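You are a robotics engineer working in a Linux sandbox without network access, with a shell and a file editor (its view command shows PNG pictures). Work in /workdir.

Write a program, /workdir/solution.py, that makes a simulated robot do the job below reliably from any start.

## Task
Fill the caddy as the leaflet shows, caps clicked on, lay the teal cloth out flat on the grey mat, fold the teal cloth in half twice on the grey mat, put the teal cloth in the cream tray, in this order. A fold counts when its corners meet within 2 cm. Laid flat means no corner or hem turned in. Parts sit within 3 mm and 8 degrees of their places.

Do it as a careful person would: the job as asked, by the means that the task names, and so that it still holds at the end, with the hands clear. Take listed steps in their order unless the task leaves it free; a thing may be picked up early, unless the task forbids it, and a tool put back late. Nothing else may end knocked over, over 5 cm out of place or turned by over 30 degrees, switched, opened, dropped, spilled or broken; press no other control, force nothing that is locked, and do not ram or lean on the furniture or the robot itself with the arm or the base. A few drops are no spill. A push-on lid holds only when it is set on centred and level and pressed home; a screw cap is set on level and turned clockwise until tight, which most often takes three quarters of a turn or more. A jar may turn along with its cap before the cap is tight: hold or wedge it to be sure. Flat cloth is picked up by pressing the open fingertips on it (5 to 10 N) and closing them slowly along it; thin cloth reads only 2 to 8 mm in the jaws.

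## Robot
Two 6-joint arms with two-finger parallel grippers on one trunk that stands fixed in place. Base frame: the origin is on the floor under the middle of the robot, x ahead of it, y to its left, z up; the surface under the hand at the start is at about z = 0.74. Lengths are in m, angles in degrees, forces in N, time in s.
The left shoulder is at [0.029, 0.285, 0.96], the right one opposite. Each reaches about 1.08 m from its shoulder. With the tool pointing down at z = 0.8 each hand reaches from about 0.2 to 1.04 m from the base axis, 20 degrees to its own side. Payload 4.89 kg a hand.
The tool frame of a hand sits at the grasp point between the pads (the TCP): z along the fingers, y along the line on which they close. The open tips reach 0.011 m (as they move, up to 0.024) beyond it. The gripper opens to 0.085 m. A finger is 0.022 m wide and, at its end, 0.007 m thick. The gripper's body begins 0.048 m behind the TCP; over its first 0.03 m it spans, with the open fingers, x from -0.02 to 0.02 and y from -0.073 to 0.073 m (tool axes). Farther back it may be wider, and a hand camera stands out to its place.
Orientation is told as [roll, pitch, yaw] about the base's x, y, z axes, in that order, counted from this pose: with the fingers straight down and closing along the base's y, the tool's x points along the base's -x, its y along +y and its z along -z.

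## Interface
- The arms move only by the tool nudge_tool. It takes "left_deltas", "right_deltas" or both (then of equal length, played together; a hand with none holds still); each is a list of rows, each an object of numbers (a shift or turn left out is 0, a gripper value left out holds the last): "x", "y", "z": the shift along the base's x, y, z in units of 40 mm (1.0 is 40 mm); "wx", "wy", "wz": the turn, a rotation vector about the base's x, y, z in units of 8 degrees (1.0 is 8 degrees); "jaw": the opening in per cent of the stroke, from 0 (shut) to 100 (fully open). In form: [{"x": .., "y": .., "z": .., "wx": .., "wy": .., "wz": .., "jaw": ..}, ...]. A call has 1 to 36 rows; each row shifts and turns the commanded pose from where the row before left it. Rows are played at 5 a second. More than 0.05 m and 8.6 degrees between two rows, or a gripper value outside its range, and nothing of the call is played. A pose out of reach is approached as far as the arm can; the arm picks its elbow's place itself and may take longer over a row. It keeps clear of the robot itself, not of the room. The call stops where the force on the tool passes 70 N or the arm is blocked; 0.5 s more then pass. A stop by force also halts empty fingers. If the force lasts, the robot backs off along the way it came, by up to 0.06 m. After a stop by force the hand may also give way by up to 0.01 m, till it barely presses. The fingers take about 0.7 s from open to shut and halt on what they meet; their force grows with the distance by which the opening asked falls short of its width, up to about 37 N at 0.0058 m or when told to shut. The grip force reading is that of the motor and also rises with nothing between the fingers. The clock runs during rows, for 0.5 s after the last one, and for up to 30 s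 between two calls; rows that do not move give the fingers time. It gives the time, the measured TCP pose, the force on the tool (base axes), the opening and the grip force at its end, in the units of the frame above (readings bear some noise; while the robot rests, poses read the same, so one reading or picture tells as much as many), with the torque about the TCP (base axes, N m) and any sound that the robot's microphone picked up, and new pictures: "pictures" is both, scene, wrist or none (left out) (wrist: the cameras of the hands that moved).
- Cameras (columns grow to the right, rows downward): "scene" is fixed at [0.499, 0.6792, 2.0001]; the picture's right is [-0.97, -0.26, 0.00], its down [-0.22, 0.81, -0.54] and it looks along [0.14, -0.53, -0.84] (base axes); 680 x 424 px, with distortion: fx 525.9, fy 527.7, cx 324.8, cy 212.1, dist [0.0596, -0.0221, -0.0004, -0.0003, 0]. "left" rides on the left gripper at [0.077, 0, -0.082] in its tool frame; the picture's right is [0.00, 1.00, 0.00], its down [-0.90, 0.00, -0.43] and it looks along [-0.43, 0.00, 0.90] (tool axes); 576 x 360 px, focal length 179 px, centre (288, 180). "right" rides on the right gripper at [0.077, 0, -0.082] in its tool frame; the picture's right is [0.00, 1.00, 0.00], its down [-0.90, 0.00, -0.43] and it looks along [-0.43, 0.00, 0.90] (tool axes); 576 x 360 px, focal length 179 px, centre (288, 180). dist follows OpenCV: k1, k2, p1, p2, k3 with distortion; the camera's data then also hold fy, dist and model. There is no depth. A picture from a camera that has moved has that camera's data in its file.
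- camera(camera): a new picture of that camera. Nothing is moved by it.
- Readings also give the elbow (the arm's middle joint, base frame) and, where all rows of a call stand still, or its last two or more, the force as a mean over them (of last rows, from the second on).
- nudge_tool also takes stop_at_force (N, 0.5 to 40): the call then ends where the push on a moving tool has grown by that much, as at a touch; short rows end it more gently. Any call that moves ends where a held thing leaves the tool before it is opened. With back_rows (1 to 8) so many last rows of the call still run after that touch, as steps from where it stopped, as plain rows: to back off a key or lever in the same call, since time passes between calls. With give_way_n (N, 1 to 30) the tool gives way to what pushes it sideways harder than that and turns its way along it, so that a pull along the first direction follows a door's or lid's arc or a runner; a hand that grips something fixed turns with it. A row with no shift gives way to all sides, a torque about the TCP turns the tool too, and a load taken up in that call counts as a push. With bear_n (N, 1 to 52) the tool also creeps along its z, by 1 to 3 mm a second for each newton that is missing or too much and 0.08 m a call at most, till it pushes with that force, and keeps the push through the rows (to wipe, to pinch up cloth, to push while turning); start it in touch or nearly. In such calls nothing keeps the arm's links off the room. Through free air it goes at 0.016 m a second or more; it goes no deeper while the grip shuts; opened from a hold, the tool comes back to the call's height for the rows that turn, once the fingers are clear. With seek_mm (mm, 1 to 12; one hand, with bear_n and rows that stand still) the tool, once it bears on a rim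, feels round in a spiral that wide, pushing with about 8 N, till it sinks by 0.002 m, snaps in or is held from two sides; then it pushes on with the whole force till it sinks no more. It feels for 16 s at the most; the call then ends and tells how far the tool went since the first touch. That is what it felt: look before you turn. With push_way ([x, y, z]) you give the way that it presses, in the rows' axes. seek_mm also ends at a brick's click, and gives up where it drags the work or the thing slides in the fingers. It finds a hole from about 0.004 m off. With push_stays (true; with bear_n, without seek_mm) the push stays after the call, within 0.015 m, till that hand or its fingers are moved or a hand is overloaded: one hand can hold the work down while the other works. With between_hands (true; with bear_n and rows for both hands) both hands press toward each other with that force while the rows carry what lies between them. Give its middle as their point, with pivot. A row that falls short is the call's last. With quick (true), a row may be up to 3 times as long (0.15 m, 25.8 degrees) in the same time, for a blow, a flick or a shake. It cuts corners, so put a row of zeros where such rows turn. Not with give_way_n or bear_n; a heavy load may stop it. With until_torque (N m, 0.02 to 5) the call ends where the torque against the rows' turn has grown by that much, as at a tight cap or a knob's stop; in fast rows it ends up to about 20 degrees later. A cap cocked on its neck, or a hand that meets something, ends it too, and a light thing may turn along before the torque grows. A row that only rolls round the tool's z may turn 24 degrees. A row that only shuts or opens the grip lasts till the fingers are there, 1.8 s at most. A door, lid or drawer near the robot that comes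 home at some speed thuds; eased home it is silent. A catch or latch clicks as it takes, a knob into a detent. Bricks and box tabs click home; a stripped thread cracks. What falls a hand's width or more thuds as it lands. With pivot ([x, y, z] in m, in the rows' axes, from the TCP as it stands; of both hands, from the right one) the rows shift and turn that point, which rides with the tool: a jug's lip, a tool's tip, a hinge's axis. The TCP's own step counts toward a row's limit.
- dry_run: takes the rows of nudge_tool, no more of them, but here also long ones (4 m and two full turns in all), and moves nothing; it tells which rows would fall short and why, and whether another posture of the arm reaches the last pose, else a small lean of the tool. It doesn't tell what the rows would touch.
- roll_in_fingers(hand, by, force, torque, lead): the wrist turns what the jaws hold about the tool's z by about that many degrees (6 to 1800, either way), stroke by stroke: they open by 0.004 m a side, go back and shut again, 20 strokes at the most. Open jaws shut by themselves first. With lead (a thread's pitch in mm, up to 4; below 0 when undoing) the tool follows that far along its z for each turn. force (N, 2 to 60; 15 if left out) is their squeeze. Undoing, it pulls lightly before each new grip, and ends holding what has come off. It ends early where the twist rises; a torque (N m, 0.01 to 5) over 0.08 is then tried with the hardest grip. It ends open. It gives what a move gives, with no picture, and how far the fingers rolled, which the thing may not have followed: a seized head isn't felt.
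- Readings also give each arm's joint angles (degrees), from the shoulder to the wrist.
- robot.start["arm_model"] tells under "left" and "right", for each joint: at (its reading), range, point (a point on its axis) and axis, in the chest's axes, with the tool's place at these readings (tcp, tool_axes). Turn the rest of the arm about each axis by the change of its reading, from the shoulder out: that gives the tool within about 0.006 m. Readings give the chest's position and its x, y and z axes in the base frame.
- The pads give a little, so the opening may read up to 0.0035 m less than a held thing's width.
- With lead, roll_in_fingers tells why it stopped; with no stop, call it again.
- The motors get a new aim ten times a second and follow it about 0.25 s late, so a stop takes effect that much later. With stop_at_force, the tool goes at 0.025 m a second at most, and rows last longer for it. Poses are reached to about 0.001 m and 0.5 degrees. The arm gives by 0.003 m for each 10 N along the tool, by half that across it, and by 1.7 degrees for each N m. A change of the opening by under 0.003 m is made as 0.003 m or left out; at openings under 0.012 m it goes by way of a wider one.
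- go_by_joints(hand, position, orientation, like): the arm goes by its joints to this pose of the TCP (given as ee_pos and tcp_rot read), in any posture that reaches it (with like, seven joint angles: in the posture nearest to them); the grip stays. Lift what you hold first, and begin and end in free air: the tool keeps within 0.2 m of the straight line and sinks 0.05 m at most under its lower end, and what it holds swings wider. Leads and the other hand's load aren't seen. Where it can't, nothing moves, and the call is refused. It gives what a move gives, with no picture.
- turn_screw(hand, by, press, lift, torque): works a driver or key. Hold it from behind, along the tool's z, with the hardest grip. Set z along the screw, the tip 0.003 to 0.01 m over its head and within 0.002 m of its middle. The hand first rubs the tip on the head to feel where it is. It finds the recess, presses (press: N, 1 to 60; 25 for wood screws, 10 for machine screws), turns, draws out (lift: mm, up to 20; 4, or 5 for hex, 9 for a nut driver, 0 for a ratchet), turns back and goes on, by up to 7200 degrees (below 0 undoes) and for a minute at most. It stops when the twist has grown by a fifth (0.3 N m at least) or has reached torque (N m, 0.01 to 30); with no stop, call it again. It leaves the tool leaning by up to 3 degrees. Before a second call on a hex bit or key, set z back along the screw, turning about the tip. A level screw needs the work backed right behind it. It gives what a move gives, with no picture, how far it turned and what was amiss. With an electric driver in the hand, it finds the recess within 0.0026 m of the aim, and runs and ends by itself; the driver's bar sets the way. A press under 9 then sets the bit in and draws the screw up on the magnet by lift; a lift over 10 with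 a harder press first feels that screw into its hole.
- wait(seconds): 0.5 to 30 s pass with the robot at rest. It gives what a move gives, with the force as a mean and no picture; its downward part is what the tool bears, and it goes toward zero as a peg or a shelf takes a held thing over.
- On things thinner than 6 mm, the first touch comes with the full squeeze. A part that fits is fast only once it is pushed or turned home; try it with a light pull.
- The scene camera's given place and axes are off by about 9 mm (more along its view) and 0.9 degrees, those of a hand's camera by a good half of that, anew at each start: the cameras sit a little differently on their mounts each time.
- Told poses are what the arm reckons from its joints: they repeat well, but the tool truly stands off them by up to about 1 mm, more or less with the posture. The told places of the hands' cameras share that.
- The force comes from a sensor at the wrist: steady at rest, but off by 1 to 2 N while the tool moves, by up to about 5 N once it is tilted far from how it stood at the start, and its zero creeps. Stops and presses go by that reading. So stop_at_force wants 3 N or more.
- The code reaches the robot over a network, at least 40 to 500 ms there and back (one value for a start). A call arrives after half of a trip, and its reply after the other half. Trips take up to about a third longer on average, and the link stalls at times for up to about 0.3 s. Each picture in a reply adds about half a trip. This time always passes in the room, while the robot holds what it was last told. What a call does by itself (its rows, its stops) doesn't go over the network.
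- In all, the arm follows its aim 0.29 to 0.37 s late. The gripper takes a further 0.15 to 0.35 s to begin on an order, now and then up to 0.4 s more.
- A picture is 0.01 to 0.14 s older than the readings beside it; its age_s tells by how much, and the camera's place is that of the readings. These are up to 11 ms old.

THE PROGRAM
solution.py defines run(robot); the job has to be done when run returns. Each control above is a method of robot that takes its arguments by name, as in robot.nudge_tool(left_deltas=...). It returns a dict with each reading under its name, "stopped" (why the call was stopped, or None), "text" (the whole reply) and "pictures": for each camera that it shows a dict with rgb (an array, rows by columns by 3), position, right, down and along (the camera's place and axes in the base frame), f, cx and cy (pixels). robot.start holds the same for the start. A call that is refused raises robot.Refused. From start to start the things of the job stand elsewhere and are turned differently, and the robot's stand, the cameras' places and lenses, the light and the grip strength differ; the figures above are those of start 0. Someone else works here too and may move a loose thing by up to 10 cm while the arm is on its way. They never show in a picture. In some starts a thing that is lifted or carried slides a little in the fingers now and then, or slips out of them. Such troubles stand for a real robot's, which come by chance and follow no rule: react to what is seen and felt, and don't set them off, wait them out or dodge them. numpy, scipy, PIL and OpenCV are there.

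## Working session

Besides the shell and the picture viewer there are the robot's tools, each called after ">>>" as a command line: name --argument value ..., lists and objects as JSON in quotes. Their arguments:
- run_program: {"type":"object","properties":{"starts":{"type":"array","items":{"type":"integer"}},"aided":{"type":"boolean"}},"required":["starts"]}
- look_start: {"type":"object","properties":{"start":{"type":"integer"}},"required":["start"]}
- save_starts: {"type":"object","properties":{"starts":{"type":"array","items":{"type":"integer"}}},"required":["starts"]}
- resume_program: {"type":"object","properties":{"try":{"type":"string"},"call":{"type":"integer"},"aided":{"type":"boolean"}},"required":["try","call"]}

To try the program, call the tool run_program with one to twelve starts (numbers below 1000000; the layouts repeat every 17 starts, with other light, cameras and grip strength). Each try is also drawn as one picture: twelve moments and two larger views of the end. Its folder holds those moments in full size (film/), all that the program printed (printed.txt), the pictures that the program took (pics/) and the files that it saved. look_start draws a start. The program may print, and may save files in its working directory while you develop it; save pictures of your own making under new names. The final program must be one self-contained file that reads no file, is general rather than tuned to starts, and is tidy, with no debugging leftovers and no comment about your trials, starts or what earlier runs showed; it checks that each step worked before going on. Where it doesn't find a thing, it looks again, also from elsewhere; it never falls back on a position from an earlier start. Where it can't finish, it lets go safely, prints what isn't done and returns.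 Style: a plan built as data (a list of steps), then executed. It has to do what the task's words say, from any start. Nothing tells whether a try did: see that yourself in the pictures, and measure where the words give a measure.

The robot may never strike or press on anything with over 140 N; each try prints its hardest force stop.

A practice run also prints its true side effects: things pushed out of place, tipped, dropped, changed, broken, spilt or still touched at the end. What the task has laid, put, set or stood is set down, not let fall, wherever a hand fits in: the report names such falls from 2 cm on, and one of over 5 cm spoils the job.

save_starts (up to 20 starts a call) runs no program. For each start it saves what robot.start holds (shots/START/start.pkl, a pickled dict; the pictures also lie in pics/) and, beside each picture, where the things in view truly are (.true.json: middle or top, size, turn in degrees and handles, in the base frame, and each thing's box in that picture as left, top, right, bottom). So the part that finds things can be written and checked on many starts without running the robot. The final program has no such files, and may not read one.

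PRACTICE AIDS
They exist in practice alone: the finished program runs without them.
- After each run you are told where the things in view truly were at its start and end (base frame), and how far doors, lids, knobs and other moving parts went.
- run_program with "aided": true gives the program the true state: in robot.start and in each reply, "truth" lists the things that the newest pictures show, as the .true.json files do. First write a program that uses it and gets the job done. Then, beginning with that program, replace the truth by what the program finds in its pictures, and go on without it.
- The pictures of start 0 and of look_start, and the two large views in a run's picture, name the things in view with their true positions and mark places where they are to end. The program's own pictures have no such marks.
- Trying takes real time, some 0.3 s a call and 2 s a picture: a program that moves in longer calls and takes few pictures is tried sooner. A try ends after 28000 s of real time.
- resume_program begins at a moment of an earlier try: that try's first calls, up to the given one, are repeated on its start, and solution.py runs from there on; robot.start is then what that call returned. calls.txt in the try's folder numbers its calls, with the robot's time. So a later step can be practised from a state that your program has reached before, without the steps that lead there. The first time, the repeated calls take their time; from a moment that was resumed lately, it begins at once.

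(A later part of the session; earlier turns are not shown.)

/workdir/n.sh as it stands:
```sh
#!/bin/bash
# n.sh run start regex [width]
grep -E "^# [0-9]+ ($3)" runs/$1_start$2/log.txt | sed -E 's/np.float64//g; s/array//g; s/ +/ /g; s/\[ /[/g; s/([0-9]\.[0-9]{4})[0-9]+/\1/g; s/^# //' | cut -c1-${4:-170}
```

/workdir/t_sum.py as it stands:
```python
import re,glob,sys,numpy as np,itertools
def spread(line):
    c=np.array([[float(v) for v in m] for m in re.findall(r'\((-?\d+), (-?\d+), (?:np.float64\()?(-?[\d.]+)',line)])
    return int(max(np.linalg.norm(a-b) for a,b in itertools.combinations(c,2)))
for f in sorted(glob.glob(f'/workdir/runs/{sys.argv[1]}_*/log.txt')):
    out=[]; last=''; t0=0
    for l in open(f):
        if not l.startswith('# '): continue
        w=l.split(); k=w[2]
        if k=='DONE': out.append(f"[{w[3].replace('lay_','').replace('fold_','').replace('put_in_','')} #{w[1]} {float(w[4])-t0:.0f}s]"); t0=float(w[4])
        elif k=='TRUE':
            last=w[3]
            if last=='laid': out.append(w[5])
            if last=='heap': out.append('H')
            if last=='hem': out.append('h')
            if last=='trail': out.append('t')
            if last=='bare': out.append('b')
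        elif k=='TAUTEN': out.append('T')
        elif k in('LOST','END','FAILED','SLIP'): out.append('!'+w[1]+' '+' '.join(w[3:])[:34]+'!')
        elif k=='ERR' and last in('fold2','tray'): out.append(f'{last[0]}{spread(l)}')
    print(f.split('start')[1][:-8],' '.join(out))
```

>>> run_program --starts '[83,84,85,86,87,88,89,90,91,92,93,94]' --aided true

```text
start 83: the program ran to its end; ended at 625 s after 348 calls; force stops 0; side effects: none; picture: runs/050_start83/film.png
truly, at the start (base frame, m): screen spray bottle middle [0.516, -0.259, 0.782], turned 153.0 degrees; alcohol bottle middle [0.475, -0.084, 0.777], turned 68.0 degrees; lens polish bottle middle [0.594, -0.261, 0.773], turned -44.0 degrees; swab tube middle [0.649, -0.192, 0.767], turned 93.0 degrees; air blower middle [0.717, -0.451, 0.781], turned -179.0 degrees; lens brush middle [0.558, -0.411, 0.775], turned -10.0 degrees; cleaning putty pot middle [0.575, -0.472, 0.761], turned 35.0 degrees; blue bottle cap middle [0.666, -0.3, 0.75], turned 0.0 degrees; red bottle cap middle [0.572, -0.205, 0.75], turned -3.0 degrees; green bottle cap middle [0.584, -0.161, 0.75], turned -105.0 degrees; teal cloth middle [0.571, 0.354, 0.757], its own corners [[0.522, 0.441, 0.771], [0.561, 0.385, 0.741], [0.692, 0.29, 0.747], [0.561, 0.447, 0.745]], 28% lying open; grey mat top [0.683, 0.065, 0.742], turned -90.0 degrees; cream tray top [0.846, 0.428, 0.744], turned -86.0 degrees; cleaning caddy middle [0.766, -0.275, 0.75], turned -90.0 degrees; cream tray middle [0.846, 0.428, 0.751], turned -86.0 degrees
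truly, at the end (base frame, m): screen spray bottle middle [0.516, -0.259, 0.782], turned 153.0 degrees; alcohol bottle middle [0.461, -0.091, 0.777], turned 90.0 degrees; swab tube middle [0.649, -0.192, 0.767], turned 93.0 degrees; air blower middle [0.717, -0.451, 0.781], turned -179.0 degrees; lens brush middle [0.558, -0.411, 0.775], turned -10.0 degrees; cleaning putty pot middle [0.575, -0.472, 0.761], turned 35.0 degrees; blue bottle cap middle [0.666, -0.3, 0.75], turned 0.0 degrees; red bottle cap middle [0.572, -0.205, 0.75], turned -3.0 degrees; green bottle cap middle [0.584, -0.161, 0.75], turned -105.0 degrees; teal cloth middle [0.66, 0.072, 0.747], its own corners [[0.6, -0.011, 0.749], [0.592, 0.003, 0.743], [0.597, -0.002, 0.744], [0.586, 0.019, 0.747]], 27% lying open; grey mat top [0.683, 0.065, 0.742], turned -90.0 degrees; cream tray top [0.846, 0.428, 0.744], turned -86.0 degrees; cleaning caddy middle [0.766, -0.275, 0.75], turned -90.0 degrees; cream tray middle [0.846, 0.428, 0.751], turned -86.0 degrees; leaflet middle [1.011, -0.029, 0.873], turned -93.0 degrees
real 1988

start 84: the program ran to its end; ended at 647 s after 317 calls; force stops 0; side effects: none; picture: runs/050_start84/film.png
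truly, at the start (base frame, m): screen spray bottle middle [0.4, -0.202, 0.782], turned 111.0 degrees; alcohol bottle middle [0.39, -0.542, 0.777], turned 146.0 degrees; lens polish bottle middle [0.33, -0.411, 0.773], turned -72.0 degrees; swab tube middle [0.537, -0.507, 0.767], turned 158.0 degrees; air blower middle [0.447, -0.273, 0.781], turned 55.0 degrees; lens brush middle [0.607, -0.514, 0.775], turned -146.0 degrees; cleaning putty pot middle [0.455, -0.348, 0.761], turned -37.0 degrees; blue bottle cap middle [0.315, -0.317, 0.75], turned 83.0 degrees; red bottle cap middle [0.287, -0.209, 0.75], turned -22.0 degrees; green bottle cap middle [0.336, -0.254, 0.75], turned -61.0 degrees; teal cloth middle [0.345, 0.333, 0.761], its own corners [[0.3, 0.419, 0.748], [0.362, 0.371, 0.741], [0.435, 0.283, 0.745], [0.291, 0.372, 0.749]], 20% lying open; grey mat top [0.483, 0.015, 0.742], turned -90.0 degrees; cream tray top [0.646, 0.337, 0.744], turned -107.0 degrees; cleaning caddy middle [0.566, -0.325, 0.75], turned -90.0 degrees; cream tray middle [0.646, 0.337, 0.751], turned -107.0 degrees; leaflet middle [0.808, -0.093, 0.873], turned -87.0 degrees
truly, at the end (base frame, m): screen spray bottle middle [0.4, -0.202, 0.782], turned 111.0 degrees; alcohol bottle middle [0.39, -0.542, 0.777], turned 146.0 degrees; lens polish bottle middle [0.33, -0.411, 0.773], turned -72.0 degrees; swab tube middle [0.537, -0.507, 0.767], turned 158.0 degrees; air blower middle [0.447, -0.273, 0.781], turned 55.0 degrees; lens brush middle [0.607, -0.514, 0.775], turned -146.0 degrees; cleaning putty pot middle [0.455, -0.348, 0.761], turned -37.0 degrees; blue bottle cap middle [0.315, -0.317, 0.75], turned 83.0 degrees; red bottle cap middle [0.287, -0.209, 0.75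], turned -22.0 degrees; green bottle cap middle [0.336, -0.254, 0.75], turned -61.0 degrees; teal cloth middle [0.459, 0.011, 0.747], its own corners [[0.384, 0.073, 0.743], [0.376, 0.068, 0.747], [0.397, 0.088, 0.752], [0.4, 0.079, 0.761]], 28% lying open; grey mat top [0.483, 0.015, 0.742], turned -90.0 degrees; cream tray top [0.646, 0.337, 0.744], turned -107.0 degrees; cleaning caddy middle [0.566, -0.325, 0.75], turned -90.0 degrees; cream tray middle [0.646, 0.337, 0.751], turned -107.0 degrees; leaflet middle [0.808, -0.093, 0.873], turned -87.0 degrees
real 2112

start 85: the program ran to its end; ended at 615 s after 307 calls; force stops 0; side effects: none; picture: runs/050_start85/film.png
truly, at the start (base frame, m): screen spray bottle middle [0.654, -0.381, 0.782], turned 124.0 degrees; alcohol bottle middle [0.73, -0.501, 0.777], turned -164.0 degrees; lens polish bottle middle [0.801, -0.609, 0.773], turned 133.0 degrees; swab tube middle [0.616, -0.477, 0.767], turned 176.0 degrees; air blower middle [0.594, -0.42, 0.781], turned 178.0 degrees; lens brush middle [0.623, -0.571, 0.775], turned 166.0 degrees; cleaning putty pot middle [0.713, -0.299, 0.761], turned -2.0 degrees; blue bottle cap middle [0.676, -0.571, 0.75], turned -111.0 degrees; red bottle cap middle [0.653, -0.274, 0.75], turned -124.0 degrees; green bottle cap middle [0.721, -0.375, 0.75], turned 146.0 degrees; teal cloth middle [0.644, 0.278, 0.756], its own corners [[0.587, 0.367, 0.769], [0.637, 0.315, 0.741], [0.737, 0.243, 0.741], [0.649, 0.371, 0.741]], 27% lying open; grey mat top [0.783, -0.035, 0.742], turned -90.0 degrees; cream tray top [0.931, 0.306, 0.744], turned -95.0 degrees; cleaning caddy middle [0.866, -0.375, 0.75], turned -90.0 degrees; cream tray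 middle [0.931, 0.306, 0.751], turned -95.0 degrees
truly, at the end (base frame, m): screen spray bottle middle [0.654, -0.381, 0.782], turned 124.0 degrees; alcohol bottle middle [0.73, -0.501, 0.777], turned -164.0 degrees; lens polish bottle middle [0.801, -0.609, 0.773], turned 133.0 degrees; swab tube middle [0.616, -0.477, 0.767], turned 176.0 degrees; air blower middle [0.594, -0.42, 0.781], turned 178.0 degrees; lens brush middle [0.623, -0.571, 0.775], turned 166.0 degrees; cleaning putty pot middle [0.713, -0.299, 0.761], turned -2.0 degrees; blue bottle cap middle [0.676, -0.571, 0.75], turned -111.0 degrees; red bottle cap middle [0.653, -0.274, 0.75], turned -124.0 degrees; green bottle cap middle [0.721, -0.375, 0.75], turned 146.0 degrees; teal cloth middle [0.753, -0.038, 0.746], its own corners [[0.692, 0.039, 0.743], [0.682, 0.041, 0.746], [0.679, 0.02, 0.751], [0.692, 0.028, 0.75]], 28% lying open; grey mat top [0.783, -0.035, 0.742], turned -90.0 degrees; cream tray top [0.931, 0.306, 0.744], turned -95.0 degrees; cleaning caddy middle [0.866, -0.375, 0.75], turned -90.0 degrees; cream tray middle [0.931, 0.306, 0.751], turned -95.0 degrees; leaflet middle [1.093, -0.217, 0.873], turned -102.0 degrees
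real 1778

start 86: the program ran to its end; ended at 435 s after 254 calls; force stops 0; side effects: none; picture: runs/050_start86/film.png
truly, at the start (base frame, m): screen spray bottle middle [0.72, -0.309, 0.782], turned -141.0 degrees; alcohol bottle middle [0.753, -0.386, 0.777], turned 63.0 degrees; lens polish bottle middle [0.852, -0.617, 0.773], turned -88.0 degrees; swab tube middle [0.757, -0.55, 0.767], turned -73.0 degrees; air blower middle [0.771, -0.476, 0.781], turned 168.0 degrees; lens brush middle [0.827, -0.538, 0.775], turned 104.0 degrees; cleaning putty pot middle [0.82, -0.338, 0.761], turned -85.0 degrees; blue bottle cap middle [0.784, -0.614, 0.75], turned -25.0 degrees; red bottle cap middle [0.69, -0.569, 0.75], turned -149.0 degrees; green bottle cap middle [0.668, -0.312, 0.75], turned 175.0 degrees; teal cloth middle [0.767, 0.227, 0.765], its own corners [[0.713, 0.309, 0.766], [0.773, 0.249, 0.741], [0.869, 0.161, 0.745], [0.732, 0.287, 0.782]], 20% lying open; grey mat top [0.883, -0.085, 0.742], turned -90.0 degrees; cream tray top [1.049, 0.277, 0.744], turned -102.0 degrees
truly, at the end (base frame, m): screen spray bottle middle [0.72, -0.309, 0.782], turned -141.0 degrees; alcohol bottle middle [0.753, -0.386, 0.777], turned 63.0 degrees; lens polish bottle middle [0.852, -0.617, 0.773], turned -88.0 degrees; swab tube middle [0.757, -0.55, 0.767], turned -73.0 degrees; air blower middle [0.771, -0.476, 0.781], turned 168.0 degrees; lens brush middle [0.827, -0.538, 0.775], turned 104.0 degrees; cleaning putty pot middle [0.82, -0.338, 0.761], turned -85.0 degrees; blue bottle cap middle [0.784, -0.614, 0.75], turned -25.0 degrees; green bottle cap middle [0.668, -0.312, 0.75], turned 175.0 degrees; teal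 cloth middle [0.832, -0.097, 0.749], its own corners [[0.717, -0.057, 0.743], [0.74, -0.083, 0.743], [0.817, 0.005, 0.746], [0.8, 0.0, 0.743]], 31% lying open; grey mat top [0.883, -0.085, 0.742], turned -90.0 degrees; cream tray top [1.049, 0.277, 0.744], turned -102.0 degrees; cleaning caddy middle [0.966, -0.425, 0.75], turned -90.0 degrees; cream tray middle [1.049, 0.277, 0.751], turned -102.0 degrees
real 1320

start 87: the program ran to its end; ended at 524 s after 269 calls; force stops 0; side effects: none; picture: runs/050_start87/film.png
truly, at the start (base frame, m): screen spray bottle middle [0.646, -0.407, 0.782], turned -18.0 degrees; alcohol bottle middle [0.717, -0.392, 0.777], turned 152.0 degrees; lens polish bottle middle [0.716, -0.291, 0.773], turned -61.0 degrees; swab tube middle [0.741, -0.191, 0.767], turned 85.0 degrees; air blower middle [0.65, -0.312, 0.781], turned 30.0 degrees; lens brush middle [0.824, -0.183, 0.775], turned -124.0 degrees; cleaning putty pot middle [0.663, -0.192, 0.761], turned 73.0 degrees; blue bottle cap middle [0.902, -0.496, 0.75], turned -165.0 degrees; red bottle cap middle [0.752, -0.46, 0.75], turned 34.0 degrees; green bottle cap middle [0.803, -0.252, 0.75], turned -170.0 degrees; teal cloth middle [0.736, 0.402, 0.758], its own corners [[0.654, 0.459, 0.766], [0.722, 0.438, 0.741], [0.812, 0.331, 0.742], [0.713, 0.489, 0.744]], 23% lying open; grey mat top [0.833, 0.065, 0.742], turned -90.0 degrees; cream tray top [0.995, 0.4, 0.744], turned -98.0 degrees; cream tray middle [0.995, 0.4, 0.751], turned -98.0 degrees
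truly, at the end (base frame, m): screen spray bottle middle [0.646, -0.407, 0.782], turned -18.0 degrees; alcohol bottle middle [0.717, -0.392, 0.777], turned 152.0 degrees; lens polish bottle middle [0.716, -0.291, 0.773], turned -61.0 degrees; swab tube middle [0.741, -0.191, 0.767], turned 85.0 degrees; air blower middle [0.65, -0.312, 0.781], turned 30.0 degrees; lens brush middle [0.824, -0.183, 0.775], turned -124.0 degrees; cleaning putty pot middle [0.663, -0.192, 0.761], turned 73.0 degrees; blue bottle cap middle [0.902, -0.496, 0.75], turned -165.0 degrees; red bottle cap middle [0.752, -0.46, 0.75], turned 34.0 degrees; green bottle cap middle [0.803, -0.252, 0.75], turned -170.0 degrees; teal cloth middle [0.805, 0.071, 0.746], its own corners [[0.744, 0.002, 0.743], [0.738, 0.006, 0.749], [0.726, 0.018, 0.75], [0.733, -0.009, 0.743]], 28% lying open; grey mat top [0.833, 0.065, 0.742], turned -90.0 degrees; cream tray top [0.995, 0.4, 0.744], turned -98.0 degrees; cleaning caddy middle [0.916, -0.275, 0.75], turned -90.0 degrees; cream tray middle [0.995, 0.4, 0.751], turned -98.0 degrees; leaflet middle [1.16, -0.184, 0.873], turned -91.0 degrees
real 1361

start 88: the program ran to its end; ended at 505 s after 286 calls; force stops 0; side effects: none; picture: runs/050_start88/film.png
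truly, at the start (base frame, m): screen spray bottle middle [0.772, -0.375, 0.782], turned 143.0 degrees; alcohol bottle middle [0.736, -0.279, 0.777], turned 78.0 degrees; lens polish bottle middle [0.691, -0.362, 0.773], turned 37.0 degrees; swab tube middle [0.892, -0.569, 0.767], turned -48.0 degrees; air blower middle [0.727, -0.447, 0.781], turned -86.0 degrees; lens brush middle [0.683, -0.307, 0.775], turned -26.0 degrees; cleaning putty pot middle [0.629, -0.23, 0.761], turned 98.0 degrees; blue bottle cap middle [0.744, -0.524, 0.75], turned -5.0 degrees; red bottle cap middle [0.817, -0.449, 0.75], turned 125.0 degrees; green bottle cap middle [0.637, -0.335, 0.75], turned -133.0 degrees; teal cloth middle [0.73, 0.28, 0.765], its own corners [[0.668, 0.359, 0.746], [0.735, 0.299, 0.741], [0.822, 0.249, 0.742], [0.703, 0.343, 0.765]], 18% lying open; grey mat top [0.833, -0.035, 0.742], turned -90.0 degrees; cream tray top [1.031, 0.293, 0.744], turned -89.0 degrees; cleaning caddy middle [0.916, -0.375, 0.75], turned -90.0 degrees
truly, at the end (base frame, m): screen spray bottle middle [0.772, -0.375, 0.782], turned 143.0 degrees; alcohol bottle middle [0.736, -0.279, 0.777], turned 78.0 degrees; lens polish bottle middle [0.691, -0.362, 0.773], turned 37.0 degrees; swab tube middle [0.892, -0.569, 0.767], turned -48.0 degrees; air blower middle [0.727, -0.447, 0.781], turned -86.0 degrees; lens brush middle [0.683, -0.307, 0.775], turned -26.0 degrees; cleaning putty pot middle [0.629, -0.23, 0.761], turned 98.0 degrees; blue bottle cap middle [0.744, -0.524, 0.75], turned -5.0 degrees; red bottle cap middle [0.817, -0.449, 0.75], turned 125.0 degrees; green bottle cap middle [0.637, -0.335, 0.75], turned -133.0 degrees; teal cloth middle [0.807, -0.038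, 0.747], its own corners [[0.733, 0.023, 0.743], [0.745, 0.026, 0.76], [0.749, 0.038, 0.745], [0.726, 0.021, 0.752]], 26% lying open; grey mat top [0.833, -0.035, 0.742], turned -90.0 degrees; cream tray top [1.031, 0.293, 0.744], turned -89.0 degrees; cleaning caddy middle [0.916, -0.375, 0.75], turned -90.0 degrees; cream tray middle [1.031, 0.293, 0.751], turned -89.0 degrees; leaflet middle [1.164, -0.127, 0.873], turned -91.0 degrees
real 1631

start 89: the program ran to its end; ended at 610 s after 309 calls; force stops 0; side effects: none; picture: runs/050_start89/film.png
truly, at the start (base frame, m): screen spray bottle middle [0.605, -0.544, 0.782], turned -16.0 degrees; alcohol bottle middle [0.644, -0.381, 0.777], turned 86.0 degrees; lens polish bottle middle [0.634, -0.454, 0.773], turned 63.0 degrees; swab tube middle [0.633, -0.329, 0.767], turned 48.0 degrees; air blower middle [0.554, -0.341, 0.781], turned 177.0 degrees; lens brush middle [0.701, -0.357, 0.775], turned -13.0 degrees; cleaning putty pot middle [0.705, -0.259, 0.761], turned 42.0 degrees; blue bottle cap middle [0.798, -0.481, 0.75], turned -111.0 degrees; red bottle cap middle [0.539, -0.264, 0.75], turned -1.0 degrees; green bottle cap middle [0.638, -0.216, 0.75], turned 46.0 degrees; teal cloth middle [0.581, 0.278, 0.766], its own corners [[0.528, 0.359, 0.77], [0.591, 0.319, 0.741], [0.659, 0.253, 0.744], [0.553, 0.341, 0.765]], 18% lying open; grey mat top [0.733, 0.015, 0.742], turned -90.0 degrees; cream tray top [0.863, 0.361, 0.744], turned -89.0 degrees; cleaning caddy middle [0.816, -0.325, 0.75], turned -90.0 degrees; leaflet middle [1.028, -0.244, 0.873], turned -98.0 degrees
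truly, at the end (base frame, m): screen spray bottle middle [0.605, -0.544, 0.782], turned -16.0 degrees; alcohol bottle middle [0.644, -0.381, 0.777], turned 86.0 degrees; lens polish bottle middle [0.634, -0.454, 0.773], turned 63.0 degrees; swab tube middle [0.633, -0.329, 0.767], turned 48.0 degrees; air blower middle [0.554, -0.341, 0.781], turned 177.0 degrees; lens brush middle [0.701, -0.357, 0.775], turned -13.0 degrees; cleaning putty pot middle [0.705, -0.259, 0.761], turned 42.0 degrees; red bottle cap middle [0.539, -0.264, 0.75], turned -1.0 degrees; green bottle cap middle [0.638, -0.216, 0.75], turned 46.0 degrees; teal cloth middle [0.71, 0.019, 0.747], its own corners [[0.642, 0.085, 0.745], [0.644, 0.09, 0.747], [0.66, 0.1, 0.745], [0.648, 0.099, 0.746]], 26% lying open; grey mat top [0.733, 0.015, 0.742], turned -90.0 degrees; cream tray top [0.863, 0.361, 0.744], turned -89.0 degrees; cleaning caddy middle [0.816, -0.325, 0.75], turned -90.0 degrees; cream tray middle [0.863, 0.361, 0.751], turned -89.0 degrees; leaflet middle [1.028, -0.244, 0.873], turned -98.0 degrees
real 1892

start 90: the program ran to its end; ended at 511 s after 295 calls; force stops 0; side effects: none; picture: runs/050_start90/film.png
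truly, at the start (base frame, m): screen spray bottle middle [0.743, -0.333, 0.782], turned 13.0 degrees; alcohol bottle middle [0.811, -0.322, 0.777], turned 167.0 degrees; lens polish bottle middle [0.717, -0.506, 0.773], turned -28.0 degrees; swab tube middle [0.867, -0.52, 0.767], turned 122.0 degrees; air blower middle [0.781, -0.56, 0.781], turned 139.0 degrees; lens brush middle [0.755, -0.389, 0.775], turned -7.0 degrees; cleaning putty pot middle [0.656, -0.282, 0.761], turned -2.0 degrees; blue bottle cap middle [0.652, -0.392, 0.75], turned -123.0 degrees; red bottle cap middle [0.647, -0.466, 0.75], turned -33.0 degrees; green bottle cap middle [0.824, -0.263, 0.75], turned -74.0 degrees; teal cloth middle [0.689, 0.223, 0.764], its own corners [[0.62, 0.293, 0.744], [0.69, 0.248, 0.741], [0.764, 0.205, 0.741], [0.67, 0.3, 0.76]], 19% lying open; grey mat top [0.833, -0.035, 0.742], turned -90.0 degrees; cream tray top [1.012, 0.296, 0.744], turned -83.0 degrees; cleaning caddy middle [0.916, -0.375, 0.75], turned -90.0 degrees
truly, at the end (base frame, m): screen spray bottle middle [0.743, -0.333, 0.782], turned 13.0 degrees; alcohol bottle middle [0.811, -0.322, 0.777], turned 167.0 degrees; lens polish bottle middle [0.717, -0.506, 0.773], turned -28.0 degrees; swab tube middle [0.867, -0.52, 0.767], turned 122.0 degrees; air blower middle [0.781, -0.56, 0.781], turned 139.0 degrees; lens brush middle [0.755, -0.389, 0.775], turned -7.0 degrees; cleaning putty pot middle [0.656, -0.282, 0.761], turned -2.0 degrees; blue bottle cap middle [0.652, -0.392, 0.75], turned -123.0 degrees; red bottle cap middle [0.647, -0.466, 0.75], turned -33.0 degrees; green bottle cap middle [0.824, -0.263, 0.75], turned -74.0 degrees; teal cloth middle [0.808, -0.04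, 0.747], its own corners [[0.74, 0.033, 0.753], [0.755, 0.037, 0.743], [0.728, 0.02, 0.743], [0.744, 0.03, 0.75]], 26% lying open; grey mat top [0.833, -0.035, 0.742], turned -90.0 degrees; cream tray top [1.012, 0.296, 0.744], turned -83.0 degrees; cleaning caddy middle [0.916, -0.375, 0.75], turned -90.0 degrees; cream tray middle [1.012, 0.296, 0.751], turned -83.0 degrees; leaflet middle [1.141, -0.192, 0.873], turned -94.0 degrees
real 1544

start 91: the program ran to its end; ended at 483 s after 251 calls; force stops 0; side effects: none; picture: runs/050_start91/film.png
truly, at the start (base frame, m): screen spray bottle middle [0.807, -0.356, 0.782], turned 97.0 degrees; alcohol bottle middle [0.812, -0.21, 0.777], turned -8.0 degrees; lens polish bottle middle [0.758, -0.285, 0.773], turned -44.0 degrees; swab tube middle [0.842, -0.509, 0.767], turned -12.0 degrees; air blower middle [0.659, -0.441, 0.781], turned 175.0 degrees; lens brush middle [0.789, -0.558, 0.775], turned -22.0 degrees; cleaning putty pot middle [0.668, -0.504, 0.761], turned 120.0 degrees; blue bottle cap middle [0.655, -0.317, 0.75], turned 66.0 degrees; red bottle cap middle [0.808, -0.459, 0.75], turned 38.0 degrees; green bottle cap middle [0.701, -0.299, 0.75], turned 94.0 degrees; teal cloth middle [0.69, 0.325, 0.757], its own corners [[0.618, 0.402, 0.771], [0.673, 0.343, 0.741], [0.772, 0.308, 0.741], [0.677, 0.413, 0.741]], 27% lying open; grey mat top [0.833, 0.015, 0.742], turned -90.0 degrees; cream tray top [0.978, 0.346, 0.744], turned -100.0 degrees; cleaning caddy middle [0.916, -0.325, 0.75], turned -90.0 degrees
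truly, at the end (base frame, m): screen spray bottle middle [0.807, -0.356, 0.782], turned 97.0 degrees; alcohol bottle middle [0.812, -0.21, 0.777], turned -8.0 degrees; lens polish bottle middle [0.758, -0.285, 0.773], turned -44.0 degrees; swab tube middle [0.842, -0.509, 0.767], turned -12.0 degrees; air blower middle [0.659, -0.441, 0.781], turned 175.0 degrees; lens brush middle [0.789, -0.558, 0.775], turned -22.0 degrees; cleaning putty pot middle [0.668, -0.504, 0.761], turned 120.0 degrees; blue bottle cap middle [0.655, -0.317, 0.75], turned 66.0 degrees; red bottle cap middle [0.808, -0.459, 0.75], turned 38.0 degrees; green bottle cap middle [0.701, -0.299, 0.75], turned 94.0 degrees; teal cloth middle [0.806, 0.009, 0.747], its own corners [[0.727, 0.07, 0.746], [0.725, 0.071, 0.748], [0.744, 0.077, 0.745], [0.733, 0.075, 0.743]], 26% lying open; grey mat top [0.833, 0.015, 0.742], turned -90.0 degrees; cream tray top [0.978, 0.346, 0.744], turned -100.0 degrees; cleaning caddy middle [0.916, -0.325, 0.75], turned -90.0 degrees; cream tray middle [0.978, 0.346, 0.751], turned -100.0 degrees; leaflet middle [1.135, -0.153, 0.873], turned -90.0 degrees
real 1304

start 92: the program ran to its end; ended at 569 s after 304 calls; force stops 0; side effects: none; picture: runs/050_start92/film.png
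truly, at the start (base frame, m): screen spray bottle middle [0.615, -0.355, 0.782], turned -11.0 degrees; alcohol bottle middle [0.666, -0.18, 0.777], turned 173.0 degrees; lens polish bottle middle [0.626, -0.241, 0.773], turned 179.0 degrees; swab tube middle [0.533, -0.264, 0.767], turned -130.0 degrees; air blower middle [0.706, -0.242, 0.781], turned 11.0 degrees; lens brush middle [0.672, -0.407, 0.775], turned -35.0 degrees; cleaning putty pot middle [0.598, -0.175, 0.761], turned -55.0 degrees; blue bottle cap middle [0.645, -0.292, 0.75], turned -116.0 degrees; red bottle cap middle [0.551, -0.386, 0.75], turned -134.0 degrees; green bottle cap middle [0.707, -0.36, 0.75], turned 160.0 degrees; teal cloth middle [0.618, 0.364, 0.759], its own corners [[0.577, 0.454, 0.775], [0.615, 0.402, 0.741], [0.693, 0.324, 0.741], [0.624, 0.435, 0.76]], 24% lying open; grey mat top [0.733, 0.065, 0.742], turned -90.0 degrees; cream tray top [0.875, 0.391, 0.744], turned -86.0 degrees; cleaning caddy middle [0.816, -0.275, 0.75], turned -90.0 degrees; cream tray middle [0.875, 0.391, 0.751], turned -86.0 degrees
truly, at the end (base frame, m): screen spray bottle middle [0.615, -0.355, 0.782], turned -11.0 degrees; alcohol bottle middle [0.666, -0.18, 0.777], turned 173.0 degrees; swab tube middle [0.533, -0.264, 0.767], turned -130.0 degrees; lens brush middle [0.672, -0.407, 0.775], turned -35.0 degrees; cleaning putty pot middle [0.598, -0.175, 0.761], turned -55.0 degrees; green bottle cap middle [0.707, -0.36, 0.75], turned 160.0 degrees; teal cloth middle [0.714, 0.068, 0.747], its own corners [[0.646, 0.007, 0.743], [0.653, -0.01, 0.748], [0.655, -0.019, 0.745], [0.648, 0.004, 0.744]], 27% lying open; grey mat top [0.733, 0.065, 0.742], turned -90.0 degrees; cream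 tray top [0.875, 0.391, 0.744], turned -86.0 degrees; cleaning caddy middle [0.816, -0.275, 0.75], turned -90.0 degrees; cream tray middle [0.875, 0.391, 0.751], turned -86.0 degrees; leaflet middle [1.044, -0.098, 0.873], turned -100.0 degrees
real 1627

start 93: the program ran to its end; ended at 553 s after 282 calls; force stops 0; side effects: sc cloth is still touched; picture: runs/050_start93/film.png
truly, at the start (base frame, m): screen spray bottle middle [0.785, -0.343, 0.782], turned -62.0 degrees; alcohol bottle middle [0.856, -0.514, 0.777], turned 78.0 degrees; lens polish bottle middle [0.647, -0.267, 0.773], turned -85.0 degrees; swab tube middle [0.712, -0.507, 0.767], turned 25.0 degrees; air blower middle [0.697, -0.333, 0.781], turned 85.0 degrees; lens brush middle [0.766, -0.425, 0.775], turned 35.0 degrees; cleaning putty pot middle [0.773, -0.256, 0.761], turned 165.0 degrees; blue bottle cap middle [0.628, -0.136, 0.75], turned -42.0 degrees; red bottle cap middle [0.638, -0.41, 0.75], turned -86.0 degrees; green bottle cap middle [0.777, -0.556, 0.75], turned 3.0 degrees; teal cloth middle [0.698, 0.256, 0.763], its own corners [[0.655, 0.339, 0.751], [0.707, 0.288, 0.741], [0.795, 0.211, 0.746], [0.652, 0.33, 0.761]], 21% lying open; grey mat top [0.833, 0.015, 0.742], turned -90.0 degrees; cream tray top [0.995, 0.371, 0.744], turned -91.0 degrees; cleaning caddy middle [0.916, -0.325, 0.75], turned -90.0 degrees
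truly, at the end (base frame, m): screen spray bottle middle [0.785, -0.343, 0.782], turned -62.0 degrees; alcohol bottle middle [0.856, -0.514, 0.777], turned 78.0 degrees; lens polish bottle middle [0.647, -0.267, 0.773], turned -85.0 degrees; swab tube middle [0.712, -0.507, 0.767], turned 25.0 degrees; air blower middle [0.697, -0.333, 0.781], turned 85.0 degrees; lens brush middle [0.766, -0.425, 0.775], turned 35.0 degrees; cleaning putty pot middle [0.773, -0.256, 0.761], turned 165.0 degrees; blue bottle cap middle [0.61, -0.143, 0.75], turned -39.0 degrees; red bottle cap middle [0.638, -0.41, 0.75], turned -86.0 degrees; green bottle cap middle [0.777, -0.556, 0.75], turned 3.0 degrees; teal cloth middle [0.67, 0.016, 0.742], its own corners [[0.803, 0.169, 0.743], [0.6, 0.145, 0.756], [0.586, -0.134, 0.732], [0.789, -0.118, 0.755]], 81% lying open; grey mat top [0.833, 0.015, 0.742], turned -90.0 degrees; cream tray top [0.995, 0.371, 0.744], turned -91.0 degrees; cleaning caddy middle [0.916, -0.325, 0.75], turned -90.0 degrees
real 1592

start 94: the program ran to its end; ended at 434 s after 234 calls; force stops 0; side effects: none; picture: runs/050_start94/film.png
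truly, at the start (base frame, m): screen spray bottle middle [0.751, -0.272, 0.782], turned -121.0 degrees; alcohol bottle middle [0.712, -0.367, 0.777], turned 155.0 degrees; lens polish bottle middle [0.605, -0.204, 0.773], turned 103.0 degrees; swab tube middle [0.634, -0.461, 0.767], turned 117.0 degrees; air blower middle [0.828, -0.5, 0.781], turned 37.0 degrees; lens brush middle [0.622, -0.34, 0.775], turned 50.0 degrees; cleaning putty pot middle [0.659, -0.265, 0.761], turned -142.0 degrees; blue bottle cap middle [0.733, -0.207, 0.75], turned 71.0 degrees; red bottle cap middle [0.677, -0.196, 0.75], turned -13.0 degrees; green bottle cap middle [0.776, -0.369, 0.75], turned -93.0 degrees; teal cloth middle [0.647, 0.339, 0.765], its own corners [[0.576, 0.415, 0.757], [0.645, 0.382, 0.741], [0.709, 0.347, 0.741], [0.615, 0.407, 0.779]], 17% lying open; grey mat top [0.783, 0.065, 0.742], turned -90.0 degrees; cream tray top [0.999, 0.407, 0.744], turned -116.0 degrees; cleaning caddy middle [0.866, -0.275, 0.75], turned -90.0 degrees
truly, at the end (base frame, m): alcohol bottle middle [0.712, -0.367, 0.777], turned 155.0 degrees; lens polish bottle middle [0.605, -0.204, 0.773], turned 103.0 degrees; swab tube middle [0.634, -0.461, 0.767], turned 117.0 degrees; air blower middle [0.828, -0.5, 0.781], turned 37.0 degrees; cleaning putty pot middle [0.659, -0.265, 0.761], turned -142.0 degrees; blue bottle cap middle [0.733, -0.207, 0.75], turned 71.0 degrees; red bottle cap middle [0.677, -0.196, 0.75], turned -13.0 degrees; green bottle cap middle [0.776, -0.369, 0.75], turned -93.0 degrees; teal cloth middle [0.757, 0.065, 0.746], its own corners [[0.695, -0.003, 0.755], [0.695, -0.004, 0.754], [0.689, -0.013, 0.743], [0.707, -0.013, 0.743]], 27% lying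 open; grey mat top [0.783, 0.065, 0.742], turned -90.0 degrees; cream tray top [0.999, 0.407, 0.744], turned -116.0 degrees; cleaning caddy middle [0.866, -0.275, 0.75], turned -90.0 degrees; leaflet middle [1.086, -0.177, 0.873], turned -101.0 degrees; cream tray middle [0.999, 0.407, 0.751], turned -116.0 degrees
real 1284
```

```bash
cd /workdir; python3 t_sum.py 050; for s in 83 84 85 86 87 88 89 90 91 92 94; do echo "== $s $(./n.sh 050 $s VARIANT) $(./n.sh 050 $s gaps | tail -1)"; grep -E "^# [0-9]+ LAY" runs/050_start$s/log.txt | cut -d' ' -f4- | awk '!/^\+/{if(p)print p; p=""; print} /^\+/{p=$0}' | grep -v '^look'; done
```

```text
83 0.28 H t t t t 0.99 h 0.96 T 1.0 [flat #240 448s] [once #257 37s] b b b [trial #348 139s]
84 0.2 H t t t t 0.95 h 1.0 T 1.0 [flat #207 446s] [once #224 40s] b b b [trial #317 160s]
85 0.27 H t 0.95 h 0.99 T 0.98 h 1.0 T 1.0 [flat #199 407s] [once #216 43s] b b b [trial #307 164s]
86 0.2 H t 0.79 h 0.98 T 0.99 [flat #145 260s] [once #162 37s] b b b b b b !254 Lost("the cloth isn't where it was!
87 0.23 H t t t 1.0 T 1.0 [flat #155 316s] [once #172 40s] b b b b [trial #269 167s]
88 0.18 H t t t t t 0.97 T 0.99 [flat #189 345s] [once #206 37s] b b [trial #286 123s]
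89 0.18 H t t t t 1.0 h 1.0 [flat #204 409s] [once #221 43s] b b b [trial #309 157s]
90 0.19 H t t 0.94 h 1.0 T 1.0 [flat #163 308s] [once #180 38s] b b b b b b [trial #295 165s]
91 0.27 H t 0.98 h 0.99 T 1.0 [flat #145 288s] [once #162 40s] b b b [trial #251 155s]
92 0.24 H t 0.95 h 0.98 h 1.0 T 0.99 [flat #189 366s] [once #206 41s] b b b b [trial #304 161s]
93 0.21 H t t t t 0.98 h 0.99 T 0.92 h 0.99 T 1.0 h !282 TimeUp()!
94 0.17 H t t 0.99 T 0.99 [flat #136 257s] [once #153 40s] b b [trial #234 136s]
== 83 257 VARIANT inside=.011 287 gaps {'left': (0.0033, 11.3), 'right': (0.0027, 10.5)}
hang      19 -11 41 |   21 -18 36 |  -11   4 56 |  -19 -22 58  s46
laid    -126  -8  2 | -128 -10  2 | -110  15  2 | -116 -10  7  s31
hang      15  -1 39 |   12 -10 37 |  -21   5 57 |  -25 -28 56  s51
+6 4.0    11  -2 40 |    9 -11 38 |  -22   4 59 |  -28 -29 58  s51
laid    -125  -2  3 | -129  -7  2 | -118   7  8 | -123 -25  7  s32
free    -125  -2  3 | -128  -7  2 | -117   6  7 | -123 -26  7  s33
mid-12  -125  -2  3 | -129  -7  2 | -118   7  8 | -133 -26  5  s36
out+8   -125  -2  2 | -129  -7  2 | -118   7  7 | -132 -21  6  s31
clos-8  -125  -2  2 | -129  -7  2 | -118   7  7 | -132 -21  5  s31
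both-8  -125  -2  2 | -130  -7  1 | -122   7  7 | -136 -23  5  s33
== 84 224 VARIANT inside=.004 255 gaps {'left': (0.0045, 7.6), 'right': (0.0036, 5.6)}
hang      21 -18 27 |    8 -19 20 |  -17  -7 51 |  -20 -19 60  s53
laid    -139 -13  1 | -149 -17  4 | -120   2 14 | -114 -12 19  s38
hang      -1 -16 24 |   -8 -20 20 |  -21  -6 51 |  -24 -19 61  s44
+6 2.7     6 -19 24 |   -2 -23 20 |  -17  -9 51 |  -21 -20 60  s45
laid    -140 -17  1 | -148 -22  5 | -121  -4 13 | -113 -15 20  s39
free    -140 -17  1 | -148 -22  5 | -120  -4 14 | -113 -15 20  s39
mid-12  -140 -17  1 | -148 -22  5 | -126  -5 15 | -121 -16 22  s32
out+8   -140 -17  1 | -148 -22  5 | -126  -4 13 | -119 -11 21  s35
clos-8  -140 -17  1 | -148 -22  5 | -126  -3 13 | -119 -10 21  s35
both-8  -140 -17  1 | -148 -22  5 | -127  -2 10 | -124 -11 19  s30
== 85 216 VARIANT inside=.011 246 gaps {'left': (0.0023, 23.5), 'right': (0.0023, 4.1)}
hang      21   1 32 |   13   4 27 |  -15 -24 27 |   -6  -8 59  s44
laid    -129   8  1 | -138   9  4 | -138 -15 15 | -113  -7  7  s30
hang      18   0 32 |   11   4 25 |  -19 -22 30 |   -8  -8 60  s43
+3 2.3    16  -0 32 |    9   4 25 |  -19 -22 30 |   -9  -9 60  s41
laid    -131   5  1 | -140   8  4 | -139 -17 14 | -113 -10  7  s33
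free    -131   5  1 | -140   8  4 | -140 -17 14 | -114 -10  7  s32
mid-12  -131   5  1 | -140   8  4 | -140 -16 13 | -122  -9  8  s26
out+8   -131   5  1 | -140   8  4 | -140 -15 13 | -122  -6  8  s25
clos-8  -131   5  1 | -140   8  4 | -140 -15 12 | -124  -5  7  s25
both-8  -131   5  1 | -141   7  4 | -144 -14  9 | -131  -6  8  s24
== 86 162 VARIANT inside=.004 227 gaps {'left': (0.0029, 39.3)}
hang      17 -53 37 |   26 -45  1 |    9  12 83 |   -6  17 101  s122
laid    -144 -75  1 | -170 -50  1 |  -85  15  1 |  -67  21  4  s125
hang      19 -64 25 |   12 -47  1 |    6  11 82 |   -7  19 104  s124
+6 2.8    24 -67 26 |   16 -43  1 |    6   6 79 |   -8  14 100  s117
laid    -143 -72  1 | -166 -47  1 |  -87  12  1 |  -69  19  4  s117
free    -143 -72  1 | -166 -46  1 |  -83  11  1 |  -66  16  4  s118
== 87 172 VARIANT inside=.011 209 gaps {'left': (0.0023, 24.0), 'right': (0.0023, 23.6)}
hang      37 -17 45 |   10   7 29 |   -4 -21 29 |   -9 -11 58  s48
laid    -126  -6  1 | -136   7  1 | -138 -17 14 | -118  -8  7  s27
hang      30 -14 38 |    7   7 27 |  -15 -24 29 |   -3 -10 58  s47
+3 1.6    23 -16 37 |   -5   5 27 |  -18 -26 30 |   -5 -14 57  s43
laid    -127  -6  1 | -137   4  1 | -140 -23 13 | -117 -12  7  s30
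free    -126  -6  1 | -136   5  1 | -139 -23 13 | -116 -12  7  s31
mid-12  -126  -6  1 | -136   5  1 | -140 -22 12 | -124 -11  7  s29
out+8   -126  -6  1 | -136   5  1 | -140 -22 12 | -124  -8  7  s29
clos-8  -126  -6  1 | -137   5  1 | -140 -22 12 | -125  -8  7  s29
both-8  -126  -6  1 | -137   5  1 | -144 -22  8 | -132 -10  7  s29
== 88 206 VARIANT inside=.004 227 gaps {'left': (0.0036, 43.1), 'right': (0.0023, 43.3)}
hang      11 -21 25 |   -0 -12 24 |   -9   0 52 |  -27 -16 66  s56
laid    -139 -18  1 | -142 -13 10 | -120   0  4 | -112 -16 21  s34
hang      -4 -22 25 |  -15 -17 25 |  -12  -2 50 |  -28 -15 66  s48
+3 1.6    -1 -22 25 |  -12 -17 24 |  -12  -2 50 |  -27 -16 66  s49
laid    -136 -15  1 | -143 -17 10 | -119  -2  4 | -111 -17 21  s34
free    -136 -15  1 | -143 -17 10 | -119  -2  3 | -111 -17 21  s34
mid-12  -136 -15  1 | -143 -17 10 | -121  -1  3 | -123 -18 19  s28
out+8   -136 -15  1 | -143 -17 10 | -121  -1  3 | -118 -13 21  s28
clos-8  -136 -15  1 | -143 -17 10 | -121  -1  3 | -118 -13 21  s28
both-8  -136 -15  1 | -143 -17 10 | -120   0  3 | -124 -12 18  s29
== 89 221 VARIANT inside=.004 250 gaps {'left': (0.0029, 23.0), 'right': (0.0043, 2.3)}
hang       7  11 50 |    5  10 42 |  -12 -11 49 |  -27   4 76  s47
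laid    -113  16  3 | -118  14  5 | -120  -5  5 | -110   0  6  s22
hang       1  10 49 |   -2   9 41 |  -16 -11 49 |  -29   4 78  s46
+3 2.8     4   9 49 |    2   8 41 |  -14 -12 49 |  -26   4 80  s48
laid    -114  14  3 | -120  14  6 | -119  -5  6 | -110  -0  6  s20
free    -114  14  3 | -120  14  6 | -120  -5  6 | -111  -0  6  s20
mid-12  -114  13  3 | -124  14  6 | -127  -6  4 | -121  -1  6  s23
out+8   -114  13  3 | -124  14  6 | -128  -2  4 | -121   3  6  s21
clos-8  -114  13  3 | -124  14  5 | -129  -0  4 | -122   5  6  s20
both-8  -114  14  3 | -126  13  4 | -132  -1  3 | -130   4  5  s23
== 90 180 VARIANT inside=.004 233 gaps {'left': (0.0088, 34.6), 'right': (0.0027, 16.4)}
hang      38  -3 44 |   27 -30 25 |  -11 -15 51 |  -12 -13 56  s53
laid    -116  -1  1 | -142 -15  1 | -118  -5  8 | -116  -4  9  s30
hang      26  -6 42 |   19 -28 24 |  -10 -15 49 |  -13 -12 56  s48
+6 3.3    19 -10 41 |   14 -32 24 |   -9 -18 48 |  -12 -16 56  s44
laid    -115  -2  1 | -138 -19  1 | -117 -10 10 | -112  -6 11  s31
free    -115  -1  1 | -138 -19  1 | -117 -10 10 | -111  -7 11  s31
mid-12  -115  -1  1 | -139 -19  1 | -122 -10 12 | -119  -7 12  s30
out+8   -115  -1  1 | -139 -18  1 | -122  -9 12 | -120  -5 13  s29
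clos-8  -115  -1  1 | -139 -18  1 | -122  -8 11 | -121  -4 13  s29
both-8  -115  -1  1 | -142 -18  1 | -126  -8  8 | -130  -5 11  s32
== 91 162 VARIANT inside=.004 191 gaps {'left': (0.0028, 30.2), 'right': (0.0028, 30.0)}
hang       7 -19 36 |   -3 -14 38 |   -7 -19 36 |  -22 -25 39  s30
laid    -125 -10  3 | -133 -12 11 | -134 -20 12 | -135 -25 12  s20
hang      12 -13 37 |    1 -11 38 |   -5 -21 35 |  -14 -23 40  s28
+3 2.2     3 -17 36 |   -9 -14 38 |  -15 -25 35 |  -23 -27 40  s28
laid    -125 -11  3 | -132 -15 12 | -134 -23 13 | -135 -26 13  s21
free    -125 -11  3 | -132 -15 11 | -134 -23 13 | -136 -26 13  s21
mid-12  -125 -11  3 | -133 -13  7 | -138 -22 10 | -142 -25 11  s23
out+8   -125 -11  3 | -134 -13  7 | -137 -19 11 | -138 -18 13  s18
clos-8  -125 -11  3 | -134 -13  7 | -137 -19 10 | -139 -17 12  s18
both-8  -125 -11  3 | -136 -13  1 | -142 -18  4 | -144 -17  6  s20
== 92 206 VARIANT inside=.011 243 gaps {'left': (0.0036, 6.8), 'right': (0.0033, 19.7)}
hang      35 -15 36 |   21 -12 42 |  -23  13 58 |  -21  -2 68  s68
laid    -131 -12  1 | -125  -8  5 | -113  15  5 | -107   1  6  s33
hang      26 -17 35 |   13 -12 42 |  -25  12 58 |  -23  -2 69  s63
+6 3.5    22 -18 37 |    8 -12 43 |  -20   8 58 |  -21  -6 69  s55
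laid    -128 -12  1 | -125  -9  5 | -113  13  6 | -107  -1  7  s30
free    -128 -12  1 | -125  -9  5 | -113  13  5 | -107  -1  7  s29
mid-12  -128 -12  1 | -125  -9  4 | -113  13  5 | -115   0  8  s29
out+8   -128 -12  1 | -125  -8  4 | -112  14  4 | -114   4  7  s31
clos-8  -128 -12  1 | -125  -8  3 | -113  15  2 | -116   6  5  s31
both-8  -128 -12  1 | -126  -9  2 | -119  14  3 | -121   5  6  s28
== 94 153 VARIANT inside=.011 174 gaps {'left': (0.0021, 37.9), 'right': (0.008, 34.1)}
hang      40   4 51 |   22   4 30 |   -2  -2 53 |  -16 -14 59  s59
laid    -116  12  1 | -134  11  1 | -117  -2 13 | -116  -9 14  s30
hang      26   8 49 |   10   7 29 |   -7  -2 53 |  -19 -12 60  s50
+3 2.4    25   7 48 |    8   6 27 |   -8  -3 52 |  -19 -13 59  s50
laid    -116   9  1 | -135   9  1 | -117  -0 13 | -115  -9 15  s30
free    -116  10  1 | -134  10  1 | -116   1 13 | -114  -8 16  s31
mid-12  -116  10  1 | -134  10  1 | -123   1 13 | -124  -7 14  s24
out+8   -116  10  1 | -134  10  2 | -123   1 13 | -122  -2 14  s21
clos-8  -116  10  1 | -134  10  1 | -123   2 12 | -123  -0 14  s20
both-8  -116  10  1 | -134  10  1 | -128   1 12 | -128  -0 13  s20
```

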